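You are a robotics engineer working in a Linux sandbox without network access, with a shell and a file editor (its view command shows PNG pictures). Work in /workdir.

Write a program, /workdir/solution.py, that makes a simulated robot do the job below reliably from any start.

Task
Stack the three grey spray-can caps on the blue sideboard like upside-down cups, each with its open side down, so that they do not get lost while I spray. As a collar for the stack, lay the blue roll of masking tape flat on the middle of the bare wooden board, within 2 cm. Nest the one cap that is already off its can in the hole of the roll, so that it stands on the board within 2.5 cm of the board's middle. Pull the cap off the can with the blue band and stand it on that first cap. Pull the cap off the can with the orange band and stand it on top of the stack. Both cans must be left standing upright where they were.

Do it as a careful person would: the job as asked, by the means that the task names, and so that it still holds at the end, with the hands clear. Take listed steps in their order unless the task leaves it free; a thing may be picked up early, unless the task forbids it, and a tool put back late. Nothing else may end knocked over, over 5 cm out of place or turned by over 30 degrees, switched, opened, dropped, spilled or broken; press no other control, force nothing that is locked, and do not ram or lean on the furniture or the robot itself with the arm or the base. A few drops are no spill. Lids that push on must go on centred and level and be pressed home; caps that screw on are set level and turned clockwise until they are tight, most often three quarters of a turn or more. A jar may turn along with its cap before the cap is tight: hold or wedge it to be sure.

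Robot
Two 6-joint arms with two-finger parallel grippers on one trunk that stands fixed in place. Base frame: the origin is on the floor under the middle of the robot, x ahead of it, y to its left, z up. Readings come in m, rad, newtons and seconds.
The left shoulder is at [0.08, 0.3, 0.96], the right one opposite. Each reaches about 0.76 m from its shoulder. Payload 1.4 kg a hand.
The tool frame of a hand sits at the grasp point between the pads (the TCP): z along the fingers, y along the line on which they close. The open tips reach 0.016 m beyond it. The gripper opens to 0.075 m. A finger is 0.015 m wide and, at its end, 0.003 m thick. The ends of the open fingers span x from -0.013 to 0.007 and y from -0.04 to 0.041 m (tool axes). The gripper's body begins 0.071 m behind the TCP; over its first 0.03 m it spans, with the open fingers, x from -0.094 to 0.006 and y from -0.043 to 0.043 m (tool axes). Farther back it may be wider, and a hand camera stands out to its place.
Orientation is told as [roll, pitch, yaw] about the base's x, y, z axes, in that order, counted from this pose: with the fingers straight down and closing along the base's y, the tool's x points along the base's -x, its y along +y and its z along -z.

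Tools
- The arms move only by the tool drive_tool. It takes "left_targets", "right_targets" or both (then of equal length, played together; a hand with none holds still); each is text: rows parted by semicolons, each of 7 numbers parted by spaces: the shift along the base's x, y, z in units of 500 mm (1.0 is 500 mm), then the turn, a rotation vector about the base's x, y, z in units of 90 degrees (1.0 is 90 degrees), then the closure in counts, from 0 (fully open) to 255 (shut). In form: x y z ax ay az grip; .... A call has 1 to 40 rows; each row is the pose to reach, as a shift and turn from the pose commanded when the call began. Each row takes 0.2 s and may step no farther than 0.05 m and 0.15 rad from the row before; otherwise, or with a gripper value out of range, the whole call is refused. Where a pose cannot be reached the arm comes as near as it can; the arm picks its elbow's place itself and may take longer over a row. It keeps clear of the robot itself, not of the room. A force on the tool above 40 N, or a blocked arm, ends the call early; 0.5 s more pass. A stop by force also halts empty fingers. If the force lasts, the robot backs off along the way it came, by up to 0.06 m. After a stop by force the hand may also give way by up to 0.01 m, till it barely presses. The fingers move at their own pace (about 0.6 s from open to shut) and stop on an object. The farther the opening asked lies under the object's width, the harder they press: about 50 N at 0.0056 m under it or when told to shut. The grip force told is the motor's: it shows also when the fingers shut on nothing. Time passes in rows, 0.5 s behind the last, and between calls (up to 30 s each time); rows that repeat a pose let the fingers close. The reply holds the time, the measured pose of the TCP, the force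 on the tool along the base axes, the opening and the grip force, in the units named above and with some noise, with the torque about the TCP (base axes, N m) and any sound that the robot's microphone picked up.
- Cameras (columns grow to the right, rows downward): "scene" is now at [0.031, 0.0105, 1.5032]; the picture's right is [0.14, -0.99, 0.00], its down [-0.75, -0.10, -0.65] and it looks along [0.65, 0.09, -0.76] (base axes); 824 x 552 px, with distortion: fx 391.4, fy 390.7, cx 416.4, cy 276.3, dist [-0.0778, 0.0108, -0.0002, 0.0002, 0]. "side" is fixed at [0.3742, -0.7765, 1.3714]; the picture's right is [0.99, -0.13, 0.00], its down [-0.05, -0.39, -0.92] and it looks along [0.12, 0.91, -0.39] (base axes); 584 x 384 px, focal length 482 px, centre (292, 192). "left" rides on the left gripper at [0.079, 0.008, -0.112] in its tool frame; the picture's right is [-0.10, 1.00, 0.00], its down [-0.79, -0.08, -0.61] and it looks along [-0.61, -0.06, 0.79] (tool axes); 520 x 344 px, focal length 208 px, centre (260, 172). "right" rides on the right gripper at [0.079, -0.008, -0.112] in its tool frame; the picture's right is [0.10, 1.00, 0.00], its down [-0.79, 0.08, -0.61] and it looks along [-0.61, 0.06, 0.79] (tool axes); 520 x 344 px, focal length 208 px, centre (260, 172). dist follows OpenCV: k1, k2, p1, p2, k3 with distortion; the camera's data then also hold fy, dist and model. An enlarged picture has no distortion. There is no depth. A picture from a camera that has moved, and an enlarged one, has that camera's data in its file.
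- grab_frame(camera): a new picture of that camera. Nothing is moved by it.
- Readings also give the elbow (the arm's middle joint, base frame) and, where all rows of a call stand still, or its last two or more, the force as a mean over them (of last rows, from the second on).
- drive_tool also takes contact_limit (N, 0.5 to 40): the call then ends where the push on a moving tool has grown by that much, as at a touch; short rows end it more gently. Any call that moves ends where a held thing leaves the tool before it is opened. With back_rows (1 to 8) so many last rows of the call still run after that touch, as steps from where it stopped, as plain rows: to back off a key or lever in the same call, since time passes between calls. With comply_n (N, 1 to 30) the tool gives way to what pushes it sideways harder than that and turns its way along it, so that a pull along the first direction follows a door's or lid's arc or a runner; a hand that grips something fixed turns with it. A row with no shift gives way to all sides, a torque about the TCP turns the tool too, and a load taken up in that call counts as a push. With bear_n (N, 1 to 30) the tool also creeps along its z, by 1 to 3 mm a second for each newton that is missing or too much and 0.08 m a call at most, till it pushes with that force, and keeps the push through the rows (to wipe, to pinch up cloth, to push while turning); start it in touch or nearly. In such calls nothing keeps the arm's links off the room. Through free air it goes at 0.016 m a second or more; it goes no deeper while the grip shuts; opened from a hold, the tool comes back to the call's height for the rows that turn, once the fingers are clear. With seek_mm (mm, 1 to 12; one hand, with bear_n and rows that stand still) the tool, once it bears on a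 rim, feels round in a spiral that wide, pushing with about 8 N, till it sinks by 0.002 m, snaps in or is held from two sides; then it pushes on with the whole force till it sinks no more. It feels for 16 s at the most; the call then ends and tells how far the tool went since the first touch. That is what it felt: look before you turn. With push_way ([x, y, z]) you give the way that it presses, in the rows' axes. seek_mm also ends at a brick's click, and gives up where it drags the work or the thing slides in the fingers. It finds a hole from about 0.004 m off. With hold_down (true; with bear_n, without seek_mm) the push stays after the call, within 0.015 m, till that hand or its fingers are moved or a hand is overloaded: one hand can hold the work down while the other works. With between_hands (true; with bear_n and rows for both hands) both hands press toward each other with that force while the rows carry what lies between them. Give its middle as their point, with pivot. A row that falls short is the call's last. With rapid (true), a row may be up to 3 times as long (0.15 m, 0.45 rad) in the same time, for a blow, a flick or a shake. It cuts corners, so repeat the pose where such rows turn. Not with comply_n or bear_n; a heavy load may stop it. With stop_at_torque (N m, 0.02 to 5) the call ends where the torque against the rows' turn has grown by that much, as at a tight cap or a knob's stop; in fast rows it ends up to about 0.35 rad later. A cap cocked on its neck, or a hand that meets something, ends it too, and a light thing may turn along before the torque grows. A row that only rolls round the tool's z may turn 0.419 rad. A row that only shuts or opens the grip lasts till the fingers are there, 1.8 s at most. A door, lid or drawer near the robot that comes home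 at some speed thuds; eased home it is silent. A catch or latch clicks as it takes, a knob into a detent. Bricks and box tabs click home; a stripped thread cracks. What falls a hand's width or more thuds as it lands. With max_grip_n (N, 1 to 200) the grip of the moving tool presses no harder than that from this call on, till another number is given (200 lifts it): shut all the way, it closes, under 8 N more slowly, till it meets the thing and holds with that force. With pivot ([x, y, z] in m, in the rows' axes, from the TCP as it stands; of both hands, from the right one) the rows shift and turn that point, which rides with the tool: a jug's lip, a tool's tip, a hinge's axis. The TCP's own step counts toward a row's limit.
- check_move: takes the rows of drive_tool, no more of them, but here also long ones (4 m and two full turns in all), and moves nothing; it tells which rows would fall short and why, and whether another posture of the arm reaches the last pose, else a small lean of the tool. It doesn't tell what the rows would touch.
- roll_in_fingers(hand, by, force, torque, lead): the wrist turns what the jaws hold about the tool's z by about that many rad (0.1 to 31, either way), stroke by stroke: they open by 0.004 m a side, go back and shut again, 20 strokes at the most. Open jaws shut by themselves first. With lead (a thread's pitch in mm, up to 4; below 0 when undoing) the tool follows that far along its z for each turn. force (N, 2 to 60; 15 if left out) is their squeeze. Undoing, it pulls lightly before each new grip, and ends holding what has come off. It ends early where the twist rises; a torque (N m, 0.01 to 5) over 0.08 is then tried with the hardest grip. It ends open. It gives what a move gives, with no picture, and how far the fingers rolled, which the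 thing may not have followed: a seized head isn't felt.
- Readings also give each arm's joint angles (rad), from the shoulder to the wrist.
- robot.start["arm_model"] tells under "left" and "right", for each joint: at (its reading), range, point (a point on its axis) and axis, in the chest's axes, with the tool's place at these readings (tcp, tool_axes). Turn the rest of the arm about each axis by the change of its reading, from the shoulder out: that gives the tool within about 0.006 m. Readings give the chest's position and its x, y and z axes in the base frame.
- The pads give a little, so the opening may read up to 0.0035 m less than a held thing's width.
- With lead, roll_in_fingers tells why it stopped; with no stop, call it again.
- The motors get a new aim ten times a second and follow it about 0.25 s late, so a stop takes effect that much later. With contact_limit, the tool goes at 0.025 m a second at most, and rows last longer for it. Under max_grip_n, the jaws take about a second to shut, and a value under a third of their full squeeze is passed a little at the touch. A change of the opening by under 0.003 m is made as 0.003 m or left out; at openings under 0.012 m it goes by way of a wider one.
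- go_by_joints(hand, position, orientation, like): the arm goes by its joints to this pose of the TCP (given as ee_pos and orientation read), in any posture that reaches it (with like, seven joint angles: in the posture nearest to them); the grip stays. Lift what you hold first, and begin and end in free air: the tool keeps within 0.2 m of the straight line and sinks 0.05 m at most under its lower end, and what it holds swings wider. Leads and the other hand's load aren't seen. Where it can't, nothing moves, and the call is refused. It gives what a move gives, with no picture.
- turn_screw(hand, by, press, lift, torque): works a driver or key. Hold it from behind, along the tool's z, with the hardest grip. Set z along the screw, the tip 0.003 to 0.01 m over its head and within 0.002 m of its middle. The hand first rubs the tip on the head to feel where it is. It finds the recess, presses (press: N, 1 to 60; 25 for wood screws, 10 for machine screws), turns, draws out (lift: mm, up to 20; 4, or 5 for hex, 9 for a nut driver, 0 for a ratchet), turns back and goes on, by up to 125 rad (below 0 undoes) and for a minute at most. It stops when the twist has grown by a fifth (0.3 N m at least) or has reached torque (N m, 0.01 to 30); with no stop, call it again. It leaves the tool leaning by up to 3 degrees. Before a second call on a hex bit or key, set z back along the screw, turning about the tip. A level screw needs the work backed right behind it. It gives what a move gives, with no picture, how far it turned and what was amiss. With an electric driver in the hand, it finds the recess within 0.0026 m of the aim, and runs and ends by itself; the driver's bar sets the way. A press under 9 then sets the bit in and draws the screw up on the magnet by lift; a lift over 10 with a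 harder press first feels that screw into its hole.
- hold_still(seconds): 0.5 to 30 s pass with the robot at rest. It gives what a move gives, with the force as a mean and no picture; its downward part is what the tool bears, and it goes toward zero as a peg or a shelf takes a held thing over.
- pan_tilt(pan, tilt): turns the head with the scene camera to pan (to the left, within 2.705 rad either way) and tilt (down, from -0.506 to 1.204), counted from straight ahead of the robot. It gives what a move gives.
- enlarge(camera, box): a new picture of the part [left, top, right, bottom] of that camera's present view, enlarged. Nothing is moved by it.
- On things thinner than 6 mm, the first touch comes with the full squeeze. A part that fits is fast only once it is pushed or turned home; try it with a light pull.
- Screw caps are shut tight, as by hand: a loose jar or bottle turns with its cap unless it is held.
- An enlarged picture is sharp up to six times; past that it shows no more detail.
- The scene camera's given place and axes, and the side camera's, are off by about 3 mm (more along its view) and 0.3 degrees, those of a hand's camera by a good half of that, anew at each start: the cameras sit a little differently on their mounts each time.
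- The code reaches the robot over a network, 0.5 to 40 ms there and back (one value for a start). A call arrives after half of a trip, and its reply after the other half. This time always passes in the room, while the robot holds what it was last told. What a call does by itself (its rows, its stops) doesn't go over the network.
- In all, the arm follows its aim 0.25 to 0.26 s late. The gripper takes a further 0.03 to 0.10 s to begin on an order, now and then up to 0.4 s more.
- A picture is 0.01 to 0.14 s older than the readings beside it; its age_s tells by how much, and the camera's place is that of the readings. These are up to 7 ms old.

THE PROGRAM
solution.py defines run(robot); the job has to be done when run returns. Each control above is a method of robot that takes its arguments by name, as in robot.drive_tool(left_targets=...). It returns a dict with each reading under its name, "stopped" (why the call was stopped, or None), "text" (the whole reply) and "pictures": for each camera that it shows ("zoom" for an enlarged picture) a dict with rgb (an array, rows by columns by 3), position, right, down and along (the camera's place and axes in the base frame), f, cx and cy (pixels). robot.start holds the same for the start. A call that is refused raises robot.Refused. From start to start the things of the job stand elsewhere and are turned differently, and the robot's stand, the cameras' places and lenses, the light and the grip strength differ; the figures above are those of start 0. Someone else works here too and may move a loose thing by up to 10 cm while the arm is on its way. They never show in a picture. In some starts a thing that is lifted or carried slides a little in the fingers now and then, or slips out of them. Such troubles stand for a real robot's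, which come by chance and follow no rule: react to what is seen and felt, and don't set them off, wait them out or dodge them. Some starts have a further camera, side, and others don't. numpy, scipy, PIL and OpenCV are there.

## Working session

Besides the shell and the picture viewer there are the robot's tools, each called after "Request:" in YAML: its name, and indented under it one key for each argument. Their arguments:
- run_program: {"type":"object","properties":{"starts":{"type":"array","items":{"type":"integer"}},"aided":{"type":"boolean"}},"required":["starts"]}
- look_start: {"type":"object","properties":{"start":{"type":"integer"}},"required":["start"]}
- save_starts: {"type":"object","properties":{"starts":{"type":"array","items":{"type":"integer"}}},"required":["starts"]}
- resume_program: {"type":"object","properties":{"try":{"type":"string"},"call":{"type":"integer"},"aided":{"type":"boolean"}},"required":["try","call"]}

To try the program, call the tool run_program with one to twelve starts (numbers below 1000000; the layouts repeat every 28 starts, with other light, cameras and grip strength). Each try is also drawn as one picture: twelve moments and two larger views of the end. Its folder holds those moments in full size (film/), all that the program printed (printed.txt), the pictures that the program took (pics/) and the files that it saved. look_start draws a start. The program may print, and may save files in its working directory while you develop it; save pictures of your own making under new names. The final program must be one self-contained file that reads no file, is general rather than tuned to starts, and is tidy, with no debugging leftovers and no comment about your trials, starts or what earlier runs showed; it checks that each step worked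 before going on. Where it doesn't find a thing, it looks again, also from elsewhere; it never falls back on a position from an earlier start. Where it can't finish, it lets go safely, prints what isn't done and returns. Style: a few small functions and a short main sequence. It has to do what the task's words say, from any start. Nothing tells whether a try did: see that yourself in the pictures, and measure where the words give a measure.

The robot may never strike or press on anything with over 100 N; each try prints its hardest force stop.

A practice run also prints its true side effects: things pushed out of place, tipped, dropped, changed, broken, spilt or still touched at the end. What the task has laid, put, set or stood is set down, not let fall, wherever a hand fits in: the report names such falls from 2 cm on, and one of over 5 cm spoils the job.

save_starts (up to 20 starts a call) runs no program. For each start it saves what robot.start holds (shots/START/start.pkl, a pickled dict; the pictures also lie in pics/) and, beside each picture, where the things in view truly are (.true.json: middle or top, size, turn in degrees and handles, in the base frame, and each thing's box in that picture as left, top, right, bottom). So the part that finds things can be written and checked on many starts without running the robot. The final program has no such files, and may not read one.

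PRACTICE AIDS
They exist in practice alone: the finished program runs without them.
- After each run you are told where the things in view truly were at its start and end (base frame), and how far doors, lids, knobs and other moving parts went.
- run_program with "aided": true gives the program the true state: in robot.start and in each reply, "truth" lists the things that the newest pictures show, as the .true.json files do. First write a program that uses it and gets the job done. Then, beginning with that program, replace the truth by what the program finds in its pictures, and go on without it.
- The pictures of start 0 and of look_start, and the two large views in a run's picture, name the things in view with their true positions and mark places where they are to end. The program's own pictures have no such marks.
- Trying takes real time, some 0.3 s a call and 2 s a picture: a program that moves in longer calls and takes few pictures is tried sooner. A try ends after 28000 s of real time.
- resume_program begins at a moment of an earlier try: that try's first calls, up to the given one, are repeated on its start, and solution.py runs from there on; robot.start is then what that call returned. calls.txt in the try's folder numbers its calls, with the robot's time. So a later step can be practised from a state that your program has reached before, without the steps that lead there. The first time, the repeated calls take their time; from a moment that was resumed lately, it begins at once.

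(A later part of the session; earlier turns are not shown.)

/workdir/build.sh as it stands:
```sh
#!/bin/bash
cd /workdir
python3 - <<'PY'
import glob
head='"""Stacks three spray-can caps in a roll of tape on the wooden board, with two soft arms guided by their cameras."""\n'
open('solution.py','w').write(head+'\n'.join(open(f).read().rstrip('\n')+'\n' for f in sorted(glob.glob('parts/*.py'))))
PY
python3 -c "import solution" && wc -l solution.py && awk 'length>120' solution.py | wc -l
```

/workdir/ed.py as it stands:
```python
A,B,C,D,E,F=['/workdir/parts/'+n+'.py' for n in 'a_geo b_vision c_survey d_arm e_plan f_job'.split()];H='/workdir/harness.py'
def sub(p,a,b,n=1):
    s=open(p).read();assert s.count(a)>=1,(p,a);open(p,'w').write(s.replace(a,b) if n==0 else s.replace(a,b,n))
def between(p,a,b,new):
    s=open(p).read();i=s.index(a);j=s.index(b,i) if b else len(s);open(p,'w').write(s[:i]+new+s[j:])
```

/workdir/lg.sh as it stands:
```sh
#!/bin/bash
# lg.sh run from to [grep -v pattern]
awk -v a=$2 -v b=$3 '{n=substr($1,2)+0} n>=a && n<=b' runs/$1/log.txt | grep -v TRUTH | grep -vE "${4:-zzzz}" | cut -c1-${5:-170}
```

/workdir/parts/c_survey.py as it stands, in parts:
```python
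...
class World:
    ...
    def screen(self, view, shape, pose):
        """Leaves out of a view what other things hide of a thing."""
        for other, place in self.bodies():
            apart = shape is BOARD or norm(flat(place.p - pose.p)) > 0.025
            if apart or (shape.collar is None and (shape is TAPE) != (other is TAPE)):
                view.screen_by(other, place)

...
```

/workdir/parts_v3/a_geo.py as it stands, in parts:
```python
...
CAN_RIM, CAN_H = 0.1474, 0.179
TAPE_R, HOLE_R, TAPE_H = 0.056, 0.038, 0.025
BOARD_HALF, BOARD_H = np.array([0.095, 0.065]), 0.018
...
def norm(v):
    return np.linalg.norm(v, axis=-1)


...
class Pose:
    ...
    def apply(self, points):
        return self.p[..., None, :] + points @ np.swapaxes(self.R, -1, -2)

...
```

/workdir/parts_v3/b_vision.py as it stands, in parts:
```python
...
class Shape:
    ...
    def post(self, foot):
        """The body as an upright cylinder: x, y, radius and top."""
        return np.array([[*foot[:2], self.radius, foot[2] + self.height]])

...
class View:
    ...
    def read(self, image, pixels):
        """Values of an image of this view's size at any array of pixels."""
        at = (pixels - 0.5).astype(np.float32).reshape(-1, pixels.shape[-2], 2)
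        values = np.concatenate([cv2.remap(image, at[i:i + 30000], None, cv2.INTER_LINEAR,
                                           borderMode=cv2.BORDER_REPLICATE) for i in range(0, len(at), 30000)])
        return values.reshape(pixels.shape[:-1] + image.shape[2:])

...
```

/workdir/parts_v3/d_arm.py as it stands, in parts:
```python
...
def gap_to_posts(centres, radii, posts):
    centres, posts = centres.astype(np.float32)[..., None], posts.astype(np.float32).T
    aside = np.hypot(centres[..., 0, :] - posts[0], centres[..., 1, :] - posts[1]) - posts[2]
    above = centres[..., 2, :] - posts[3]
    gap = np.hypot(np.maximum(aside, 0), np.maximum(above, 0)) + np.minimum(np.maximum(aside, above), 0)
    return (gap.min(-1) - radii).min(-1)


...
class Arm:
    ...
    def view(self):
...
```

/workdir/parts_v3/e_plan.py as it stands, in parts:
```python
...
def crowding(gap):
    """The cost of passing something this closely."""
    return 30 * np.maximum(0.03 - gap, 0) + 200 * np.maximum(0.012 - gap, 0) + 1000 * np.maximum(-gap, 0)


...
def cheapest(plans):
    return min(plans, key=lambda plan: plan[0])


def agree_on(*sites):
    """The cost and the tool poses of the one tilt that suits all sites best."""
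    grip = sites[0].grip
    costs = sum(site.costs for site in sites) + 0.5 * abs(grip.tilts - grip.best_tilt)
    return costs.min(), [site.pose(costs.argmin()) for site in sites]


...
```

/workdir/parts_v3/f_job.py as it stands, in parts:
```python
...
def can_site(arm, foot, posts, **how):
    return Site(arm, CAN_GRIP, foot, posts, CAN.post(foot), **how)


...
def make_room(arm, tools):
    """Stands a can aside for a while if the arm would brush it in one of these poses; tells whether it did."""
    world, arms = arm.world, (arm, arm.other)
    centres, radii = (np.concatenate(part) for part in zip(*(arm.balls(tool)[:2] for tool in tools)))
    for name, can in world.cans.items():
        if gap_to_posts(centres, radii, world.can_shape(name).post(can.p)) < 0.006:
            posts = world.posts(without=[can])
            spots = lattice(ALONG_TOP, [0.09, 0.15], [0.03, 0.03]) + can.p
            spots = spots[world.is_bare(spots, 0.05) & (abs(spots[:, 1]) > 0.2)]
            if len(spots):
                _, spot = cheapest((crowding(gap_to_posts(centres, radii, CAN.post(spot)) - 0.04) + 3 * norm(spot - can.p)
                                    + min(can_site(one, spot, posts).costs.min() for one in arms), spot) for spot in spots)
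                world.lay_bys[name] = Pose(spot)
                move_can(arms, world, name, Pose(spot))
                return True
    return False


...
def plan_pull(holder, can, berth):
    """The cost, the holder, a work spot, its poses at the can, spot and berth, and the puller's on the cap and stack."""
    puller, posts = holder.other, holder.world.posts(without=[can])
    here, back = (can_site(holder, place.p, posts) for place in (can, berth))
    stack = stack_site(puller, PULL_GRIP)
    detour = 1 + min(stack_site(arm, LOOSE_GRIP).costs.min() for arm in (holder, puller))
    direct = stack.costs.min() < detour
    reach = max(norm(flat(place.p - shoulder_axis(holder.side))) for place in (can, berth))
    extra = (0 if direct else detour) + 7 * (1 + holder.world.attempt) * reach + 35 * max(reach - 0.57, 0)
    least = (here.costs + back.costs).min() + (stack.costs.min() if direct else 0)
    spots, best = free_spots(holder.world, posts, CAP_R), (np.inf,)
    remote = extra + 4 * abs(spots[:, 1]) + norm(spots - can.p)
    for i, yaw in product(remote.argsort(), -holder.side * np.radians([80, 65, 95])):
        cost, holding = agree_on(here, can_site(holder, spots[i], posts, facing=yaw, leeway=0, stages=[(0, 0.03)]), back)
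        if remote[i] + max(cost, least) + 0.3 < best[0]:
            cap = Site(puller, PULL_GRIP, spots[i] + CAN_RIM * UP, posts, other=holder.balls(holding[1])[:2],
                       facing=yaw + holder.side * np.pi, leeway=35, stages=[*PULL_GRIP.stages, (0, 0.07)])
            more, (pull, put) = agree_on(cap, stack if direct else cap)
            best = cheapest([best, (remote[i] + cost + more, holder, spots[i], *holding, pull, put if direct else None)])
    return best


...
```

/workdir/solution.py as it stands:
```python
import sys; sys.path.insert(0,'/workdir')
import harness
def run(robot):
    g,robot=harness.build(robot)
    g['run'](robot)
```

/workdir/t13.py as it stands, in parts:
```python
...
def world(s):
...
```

```bash
cd /workdir && ./lg.sh 036_start148 203 262 '    d |fit|settle' 150 | head -50;  ./lg.sh 036_start143 178 215 '    d |fit|settle' 150 | head -50
```

```text
#203 248s   down r calls 3 miss [ 1.  -0.3 -0.4] lead [-1.  0. -3.] F [-1.5, -1.4, -1.0]
#203 248s > let_go right
#204 249s     T ('spray ', [0.404, 0.194, 0.889], 0) ('lid', [0.404, 0.194, 0.973], 0)
#204 249s   grip r (0.075,) -> 0.0751 0.1
#205 252s > park left
#205 252s > park right
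#205 252s   route r [ 0.3  -0.42  1.08] [-27.  60.] n 31 cost 0.2 0.2 0.0 cpu 1.5
#213 261s SURVEY board [0.6766 0.1042] tape [0.6792 0.1049 0.818 ] stack [array([0.6774, 0.1037, 0.818 ])] loose [] {'orange': (array([ 0.4791, -0.224
#213 261s > uncap blue
#213 261s > plan_pull left
#213 261s > plan_pull right
#213 261s > shut_on left
#213 261s   route l [0.329 0.171 0.93 ] [18. 82.] n 21 cost 0.0 1.0 1.0 cpu 1.6
#215 279s   corr l [ 2. -2. -2.] [-0. -0.  0.]
#223 286s   grip l (0.058, 200) -> 0.065 51.0
#223 286s > carry_can left blue
#224 287s     T ('spray ', [0.396, 0.198, 0.892], 4) ('lid', [0.402, 0.195, 0.975], 4)
#225 288s     T ('spray ', [0.403, 0.195, 0.904], 2) ('lid', [0.405, 0.193, 0.988], 2)
#226 288s     T ('spray ', [0.405, 0.195, 0.911], 0) ('lid', [0.405, 0.194, 0.995], 0)
#226 288s   route l [ 0.407 -0.04   0.935] [-95.  82.] n 27 cost 0.4 0.4 0.3 cpu 1.9
#227 299s     T ('spray ', [0.41, -0.031, 0.921], 9) ('lid', [0.423, -0.028, 1.003], 9)
#228 302s     T ('spray ', [0.389, -0.043, 0.926], 11) ('lid', [0.405, -0.041, 1.008], 11)
#229 303s     T ('spray ', [0.41, -0.039, 0.92], 4) ('lid', [0.415, -0.036, 1.003], 4)
#230 304s     T ('spray ', [0.414, -0.039, 0.918], 2) ('lid', [0.415, -0.036, 1.002], 2)
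#231 305s     T ('spray ', [0.414, -0.039, 0.917], 2) ('lid', [0.414, -0.035, 1.0], 2)
#232 306s     T ('spray ', [0.413, -0.038, 0.914], 2) ('lid', [0.414, -0.035, 0.997], 2)
#233 306s     T ('spray ', [0.412, -0.036, 0.91], 1) ('lid', [0.413, -0.035, 0.994], 1)
#234 307s     T ('spray ', [0.412, -0.036, 0.905], 1) ('lid', [0.413, -0.035, 0.989], 1)
#235 308s     T ('spray ', [0.415, -0.036, 0.902], 1) ('lid', [0.415, -0.035, 0.986], 1)
#236 309s     T ('spray ', [0.414, -0.036, 0.899], 0) ('lid', [0.414, -0.035, 0.982], 0)
#237 309s     T ('spray ', [0.414, -0.035, 0.897], 0) ('lid', [0.414, -0.035, 0.98], 0)
#238 310s     T ('spray ', [0.415, -0.035, 0.892], 0) ('lid', [0.415, -0.035, 0.976], 0)
#239 311s     T ('spray ', [0.415, -0.035, 0.889], 0) ('lid', [0.415, -0.036, 0.973], 0)
#240 312s     T ('spray ', [0.416, -0.036, 0.89], 1) ('lid', [0.415, -0.036, 0.973], 1)
#241 312s     T ('spray ', [0.417, -0.036, 0.89], 1)
#245 315s   down l calls 17 miss [ 0.8 -0.9  2.9] lead [ 0.  0. -6.] F [2.3, 0.0, 2.6]
#245 315s > shut_on right
#245 315s   route r [ 0.403 -0.115  0.998] [85. 54.] n 27 cost 0.0 0.0 0.0 cpu 1.6
#247 323s   corr r [-2. -3. -1.] [ 0.  0. -0.]
#184 219s   grip l (0.058, 200) -> 0.0647 52.6
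#184 219s > carry_can left blue
#185 220s     T ('spray ', [0.442, 0.136, 0.891], 4) ('lid', [0.447, 0.133, 0.975], 4)
#186 221s     T ('spray ', [0.444, 0.135, 0.898], 3) ('lid', [0.448, 0.132, 0.981], 3)
#187 222s     T ('spray ', [0.45, 0.13, 0.909], 1) ('lid', [0.451, 0.13, 0.992], 1)
#187 222s   route l [0.446 0.001 0.936] [-80.  82.] n 19 cost 0.2 0.2 0.0 cpu 1.6
#188 232s     T ('spray ', [0.425, -0.022, 0.892], 6) ('lid', [0.431, -0.017, 0.975], 6)
#189 233s     T ('spray ', [0.43, -0.016, 0.891], 3) ('lid', [0.432, -0.012, 0.974], 3)
#190 233s     T ('spray ', [0.435, -0.014, 0.891], 2) ('lid', [0.435, -0.01, 0.974], 2)
#191 234s     T ('spray ', [0.437, -0.013, 0.891], 2)
#192 235s     T ('spray ', [0.438, -0.012, 0.891], 2) ('lid', [0.436, -0.009, 0.974], 2)
#193 236s     T ('spray ', [0.439, -0.01, 0.89], 2)
#194 236s     T ('spray ', [0.44, -0.009, 0.89], 2) ('lid', [0.437, -0.008, 0.974], 2)
#197 238s     T ('spray ', [0.44, -0.01, 0.89], 2) ('lid', [0.437, -0.01, 0.974], 2)
#199 240s     T ('spray ', [0.441, -0.007, 0.89], 2) ('lid', [0.438, -0.006, 0.974], 2)
#199 240s   down l calls 11 miss [ 2.   2.2 56. ] lead [6. 1. 0.] F [-1.2, -0.3, 1.7]
#199 240s Setback: the can has slid in the fingers.
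#199 240s > stand_can left
#200 241s     T ('lid', [0.439, -0.006, 0.974], 2)
#202 242s     T ('spray ', [0.441, -0.008, 0.89], 2)
#204 244s     T ('spray ', [0.441, -0.008, 0.891], 2) ('lid', [0.437, -0.006, 0.974], 2)
#205 245s   down l calls 6 miss [ 0.4 -0.3 54.5] lead [ 6.  2. -3.] F [-2.9, -0.1, 0.3]
#205 245s > let_go left
#206 246s     T ('spray ', [0.443, -0.009, 0.889], 0) ('lid', [0.443, -0.009, 0.973], 0)
#206 246s   grip l (0.075,) -> 0.075 0.1
#207 249s > park left
#207 249s   route l [0.3  0.42 1.08] [27. 60.] n 28 cost 0.5 0.5 0.0 cpu 1.3
#208 256s > park right
#215 257s SURVEY board [0.6449 0.0382] tape [0.6467 0.0382 0.818 ] stack [array([0.6467, 0.0383, 0.818 ])] loose [] {'orange': (array([ 0.5107, -0.199
#215 257s > uncap blue
#215 257s > plan_pull left
#215 257s > plan_pull right
#215 257s > shut_on left
#215 257s   route l [0.41  0.062 0.93 ] [-64.  82.] n 27 cost 0.0 0.0 0.0 cpu 1.5
```

```bash
cd /workdir && python3 - <<'E'
from ed import *
sub(F,"35 * max(reach - 0.57, 0)","60 * max(reach - 0.57, 0)")
E
cat > t28.py <<'E'
import glob,re,sys,numpy as np
for run in sorted(sum((glob.glob('runs/%s_*'%p) for p in sys.argv[1:]),[])):
    try: L=open(run+'/log.txt').read().split('\n')
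    except: continue
    out=[];step=''
    for l in L:
        m=re.search(r'> (\w+ ?\w* ?\w*)',l)
        if m and 'grip' not in l and not re.search('park|let_go|shut_on|plan',l): step=m.group(1)
        m=re.search(r'fit (held|TAPE) hand .* d \[([^\]]*)\] tilt ([\d.]+) q ([\d.]+)',l)
        if m and m.group(1)=='held':
            d=np.array(m.group(2).split(),float)
            if np.linalg.norm(d)>6 or float(m.group(3))>6: out.append('%s %s held d%s t%s q%s'%(l.split()[0],step,d,m.group(3),m.group(4)))
        m=re.search(r'down . calls \d+ miss \[([^\]]*)\]',l)
        if m and abs(float(m.group(1).split()[2]))>7: out.append('%s %s down %s'%(l.split()[0],step,m.group(1)))
        if 'STOP' in l and 'blocked' not in l or 'SOUND' in l and 'pop' not in l: out.append(l[:90])
        if 'does not see the thing' in l: out.append(l.split()[0]+' '+step+' notseen')
    if out: print(run[5:],'; '.join(out)[:420])
E
python3 t28.py 027 028 029 030 031 032 033 035 036
```

```text
029_start14 #922 1032s STOP stopped in row 3 (left hand): the force on the tool passed its limit at 48
029_start15 #354 439s STOP stopped in row 2 (right hand): the held thing left the tool; the commanded ; #407 stand_can left down -1.3  0.4 58.9; #490 uncap orange notseen; #830 stack_cap left held d[ 1.5 -1.1 -6. ] t2.0 q0.94
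029_start16 #148 uncap blue notseen
029_start5 #45 move_can orange notseen; #56 move_can orange notseen; #374 pull_apart left right held d[-0.1 -1.2  1.2] t6.2 q0.83; #463 stack_cap right held d[ 0.9  1.  -6.3] t3.1 q0.93; #577 stack_cap right notseen; #658 stack_cap right notseen; #715 stack_cap right notseen; #784 stack_cap right notseen; #878 stack_cap right notseen; #887 put_aside right down  0.3 -0.  51. 
029_start9 #215 stand_can left down -1.2 -1.8 50.3; #409 stand_can right down -6.3  0.3 64.9
033_start15 #57 100s STOP stopped in row 5 (left hand): the held thing left the tool; the commanded po; #85 142s STOP stopped in row 8 (left hand): the held thing left the tool; the commanded po; #588 stand_can right down  1.   0.1 54. 
033_start5 #343 stack_cap right held d[ -3.2  -0.7 -10.3] t1.3 q0.93; #431 carry_can left orange down  0.1 -1.5 -7.6; #583 stand_can left down  0.8 -0.5 54.1
035_start12 #121 stack_cap right held d[ 0.6  0.4 -9.4] t3.1 q0.91
035_start27 #219 pull_apart left right held d[ 0.1 -4.1  1.2] t6.2 q0.75
035_start5 #409 carry_can left orange down  1.2  0.5 -9.4; #541 move_can orange notseen
035_start9 #257 stack_cap right held d[-0.3 -0.7 -9.3] t3.3 q0.84; #258 stack_cap right notseen
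036_start143 #199 carry_can left blue down  2.   2.2 56. ; #205 stand_can left down  0.4 -0.3 54.5
036_start145 #423 carry_can left orange down  0.7 -1.3 -9.9
036_start146 #371 pull_apart right left held d[-0.6 -3.3 -7.3] t5.9 q0.84
036_start164 #226 pull_apart left right held d[ 2.6 10.4  4.5] t2.9 q0.75; #256 stack_cap right held d[-11.    1.8  -2.9] t1.3 q0.92
```

```bash
cd /workdir && ./lg.sh 029_start15 345 368 'fit|settle' 200 | head -30; echo; ./lg.sh 033_start15 50 92 'fit|settle' 170 | head -40
```

```text
#349 434s     T ('spray ', [0.481, 0.205, 0.889], 0)
#349 434s   grip r (0, 200) -> 0.0654 49.9
#350 434s > carry_can right blue
#351 435s     T ('spray ', [0.478, 0.202, 0.89], 1)
#352 436s     T ('spray ', [0.48, 0.203, 0.891], 3)
#353 437s     T ('spray ', [0.48, 0.204, 0.893], 3)
#354 439s     T ('spray ', [0.48, 0.203, 0.889], 0)
#354 439s STOP stopped in row 2 (right hand): the held thing left the tool; the commanded pose is now the measured one
#354 439s Setback: stopped in row 2 (right hand): the held thing left the tool; the commanded pose is now the measured one.
#354 439s > let_go right
#355 440s     T ('spray ', [0.481, 0.202, 0.889], 0)
#355 440s   grip r (0.075,) -> 0.0749 0.1
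#356 443s > park left
#356 443s > park right
#356 443s   route r [ 0.3  -0.42  1.08] [-27.  60.] n 31 cost 0.0 0.1 0.0 cpu 1.8
#365 453s SURVEY board [0.6817 0.0996] tape [0.6861 0.0982 0.818 ] stack [array([0.6857, 0.1003, 0.818 ])] loose [array([0.4592, 0.0005, 0.8   ])] {'orange': (array([ 0.6018, -0.1231]), True), 'blue':
#365 453s > move_can blue
#365 453s > shut_on left
#365 453s   route l [0.417 0.183 0.93 ] [18. 82.] n 15 cost 0.0 0.0 0.0 cpu 1.9
#367 465s   corr l [-2.  1. 13.] [ 0.  0. -0.]

#52 94s     T ('maskin', [0.481, 0.053, 0.813], 0)
#52 94s   grip l (0, 30) -> 0.0176 29.1
#54 96s     T ('maskin', [0.475, 0.057, 0.837], 1)
#55 96s     T ('maskin', [0.481, 0.053, 0.846], 0)
#56 96s   route l [0.637 0.067 0.881] [-18.  50.] n 13 cost 0.1 0.4 0.4 cpu 1.9
#57 100s     T ('maskin', [0.509, 0.05, 0.812], 0)
#57 100s STOP stopped in row 5 (left hand): the held thing left the tool; the commanded pose is now the measured one
#57 100s Setback: stopped in row 5 (left hand): the held thing left the tool; the commanded pose is now the measured one.
#57 100s > let_go left
#58 101s   grip l (0.042,) -> 0.0419 0.0
#59 104s > park left
#59 104s   route l [0.3  0.42 1.08] [27. 60.] n 25 cost 0.0 0.0 0.0 cpu 2.0
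#60 111s > park right
#68 113s SURVEY board [0.6836 0.0977] tape [0.5068 0.0455 0.8   ] stack [] loose [array([ 0.4581, -0.0689,  0.8   ])] {'orange': (array([ 0.6046, -0.1248]), True), 'blue'
#68 113s > lay_tape
#68 113s > shut_on left
#68 113s   route l [0.46  0.031 0.878] [-55.  50.] n 26 cost 0.0 0.0 0.0 cpu 1.8
#70 128s   corr l [-0.  4.  2.] [ 0.4  1.8 -0.5]
#80 135s     T ('maskin', [0.509, 0.047, 0.813], 0)
#80 135s   grip l (0, 30) -> 0.0189 27.8
#82 137s     T ('maskin', [0.499, 0.053, 0.825], 3)
#83 138s     T ('maskin', [0.509, 0.048, 0.844], 0)
#84 138s   route l [0.637 0.069 0.881] [-23.  50.] n 14 cost 0.0 2.1 2.1 cpu 1.9
#85 142s     T ('maskin', [0.562, 0.07, 0.814], 1)
#85 142s STOP stopped in row 8 (left hand): the held thing left the tool; the commanded pose is now the measured one
#85 142s Setback: stopped in row 8 (left hand): the held thing left the tool; the commanded pose is now the measured one.
#85 142s > let_go left
#86 143s     T ('maskin', [0.561, 0.07, 0.812], 0)
#86 143s   grip l (0.042,) -> 0.0418 0.1
#87 146s > park left
#87 146s   route l [0.3  0.42 1.08] [27. 60.] n 26 cost 0.0 0.0 0.0 cpu 1.6
#88 153s > park right
```

```bash
cd /workdir && grep -nE '.{121,}' parts/*.py; python3 -m pyflakes --version 2>/dev/null; ./build.sh; python3 - <<'E'
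import ast,re
s=open('/workdir/solution.py').read();t=ast.parse(s)
names=set()
for n in ast.walk(t):
    if isinstance(n,(ast.FunctionDef,ast.ClassDef)): names.add(n.name)
for n in t.body:
    if isinstance(n,ast.Assign):
        for x in ast.walk(n.targets[0]):
            if isinstance(x,ast.Name): names.add(x.id)
print([n for n in names if len(re.findall(r'\b%s\b'%n,s))<2])
E
```

```text
parts/d_arm.py:205:        view.screen(tool.apply(np.array([(x, y, z) for x in (-0.094, 0.01) for y in (-0.05, 0.05) for z in (-0.06, -0.1)])))
parts/f_job.py:195:                _, spot = cheapest((crowding(gap_to_posts(centres, radii, CAN.post(spot)) - 0.04) + 3 * norm(spot - can.p)
parts/f_job.py:196:                                    + min(can_site(one, spot, posts).costs.min() for one in arms), spot) for spot in spots)
parts/f_job.py:271:    """The cost, the holder, a work spot, its poses at the can, spot and berth, and the puller's on the cap and stack."""
parts/f_job.py:283:        cost, holding = agree_on(here, can_site(holder, spots[i], posts, facing=yaw, leeway=0, stages=[(0, 0.03)]), back)
parts/f_job.py:288:            best = cheapest([best, (remote[i] + cost + more, holder, spots[i], *holding, pull, put if direct else None)])
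1367 solution.py
6
['__add__', 'HOLE_R', '__mul__', 'run', '__getitem__']
```

```bash
cd /workdir && python3 - <<'E'
from ed import *
sub(A,"TAPE_R, HOLE_R, TAPE_H = 0.056, 0.038, 0.025","TAPE_R, TAPE_H = 0.056, 0.025")
sub(D,"        view.screen(tool.apply(np.array([(x, y, z) for x in (-0.094, 0.01) for y in (-0.05, 0.05) for z in (-0.06, -0.1)])))",
      "        view.screen(tool.apply(np.array(list(product((-0.094, 0.01), (-0.05, 0.05), (-0.06, -0.1))))))")
between(F,"                _, spot = cheapest((crowding(","                world.lay_bys[name]",'''                spot = min(spots, key=lambda spot: crowding(gap_to_posts(centres, radii, CAN.post(spot)) - 0.04)
                           + 3 * norm(spot - can.p) + min(can_site(one, spot, posts).costs.min() for one in arms))
''')
sub(F,'"""The cost, the holder, a work spot, its poses at the can, spot and berth, and the puller\'s on the cap and stack."""','"""Cost, holder, work spot, the holder\'s poses at can, spot and berth, and the puller\'s at cap and stack."""')
sub(F,"        cost, holding = agree_on(here, can_site(holder, spots[i], posts, facing=yaw, leeway=0, stages=[(0, 0.03)]), back)\n",
"        there = can_site(holder, spots[i], posts, facing=yaw, leeway=0, stages=[(0, 0.03)])\n        cost, holding = agree_on(here, there, back)\n")
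sub(F,"            best = cheapest([best, (remote[i] + cost + more, holder, spots[i], *holding, pull, put if direct else None)])\n",
"            plan = remote[i] + cost + more, holder, spots[i], *holding, pull, put if direct else None\n            best = cheapest([best, plan])\n")
E
./build.sh; rm -rf parts_v4; cp -r parts parts_v4; cp solution.py good_037.py
```

```text
1369 solution.py
0
```

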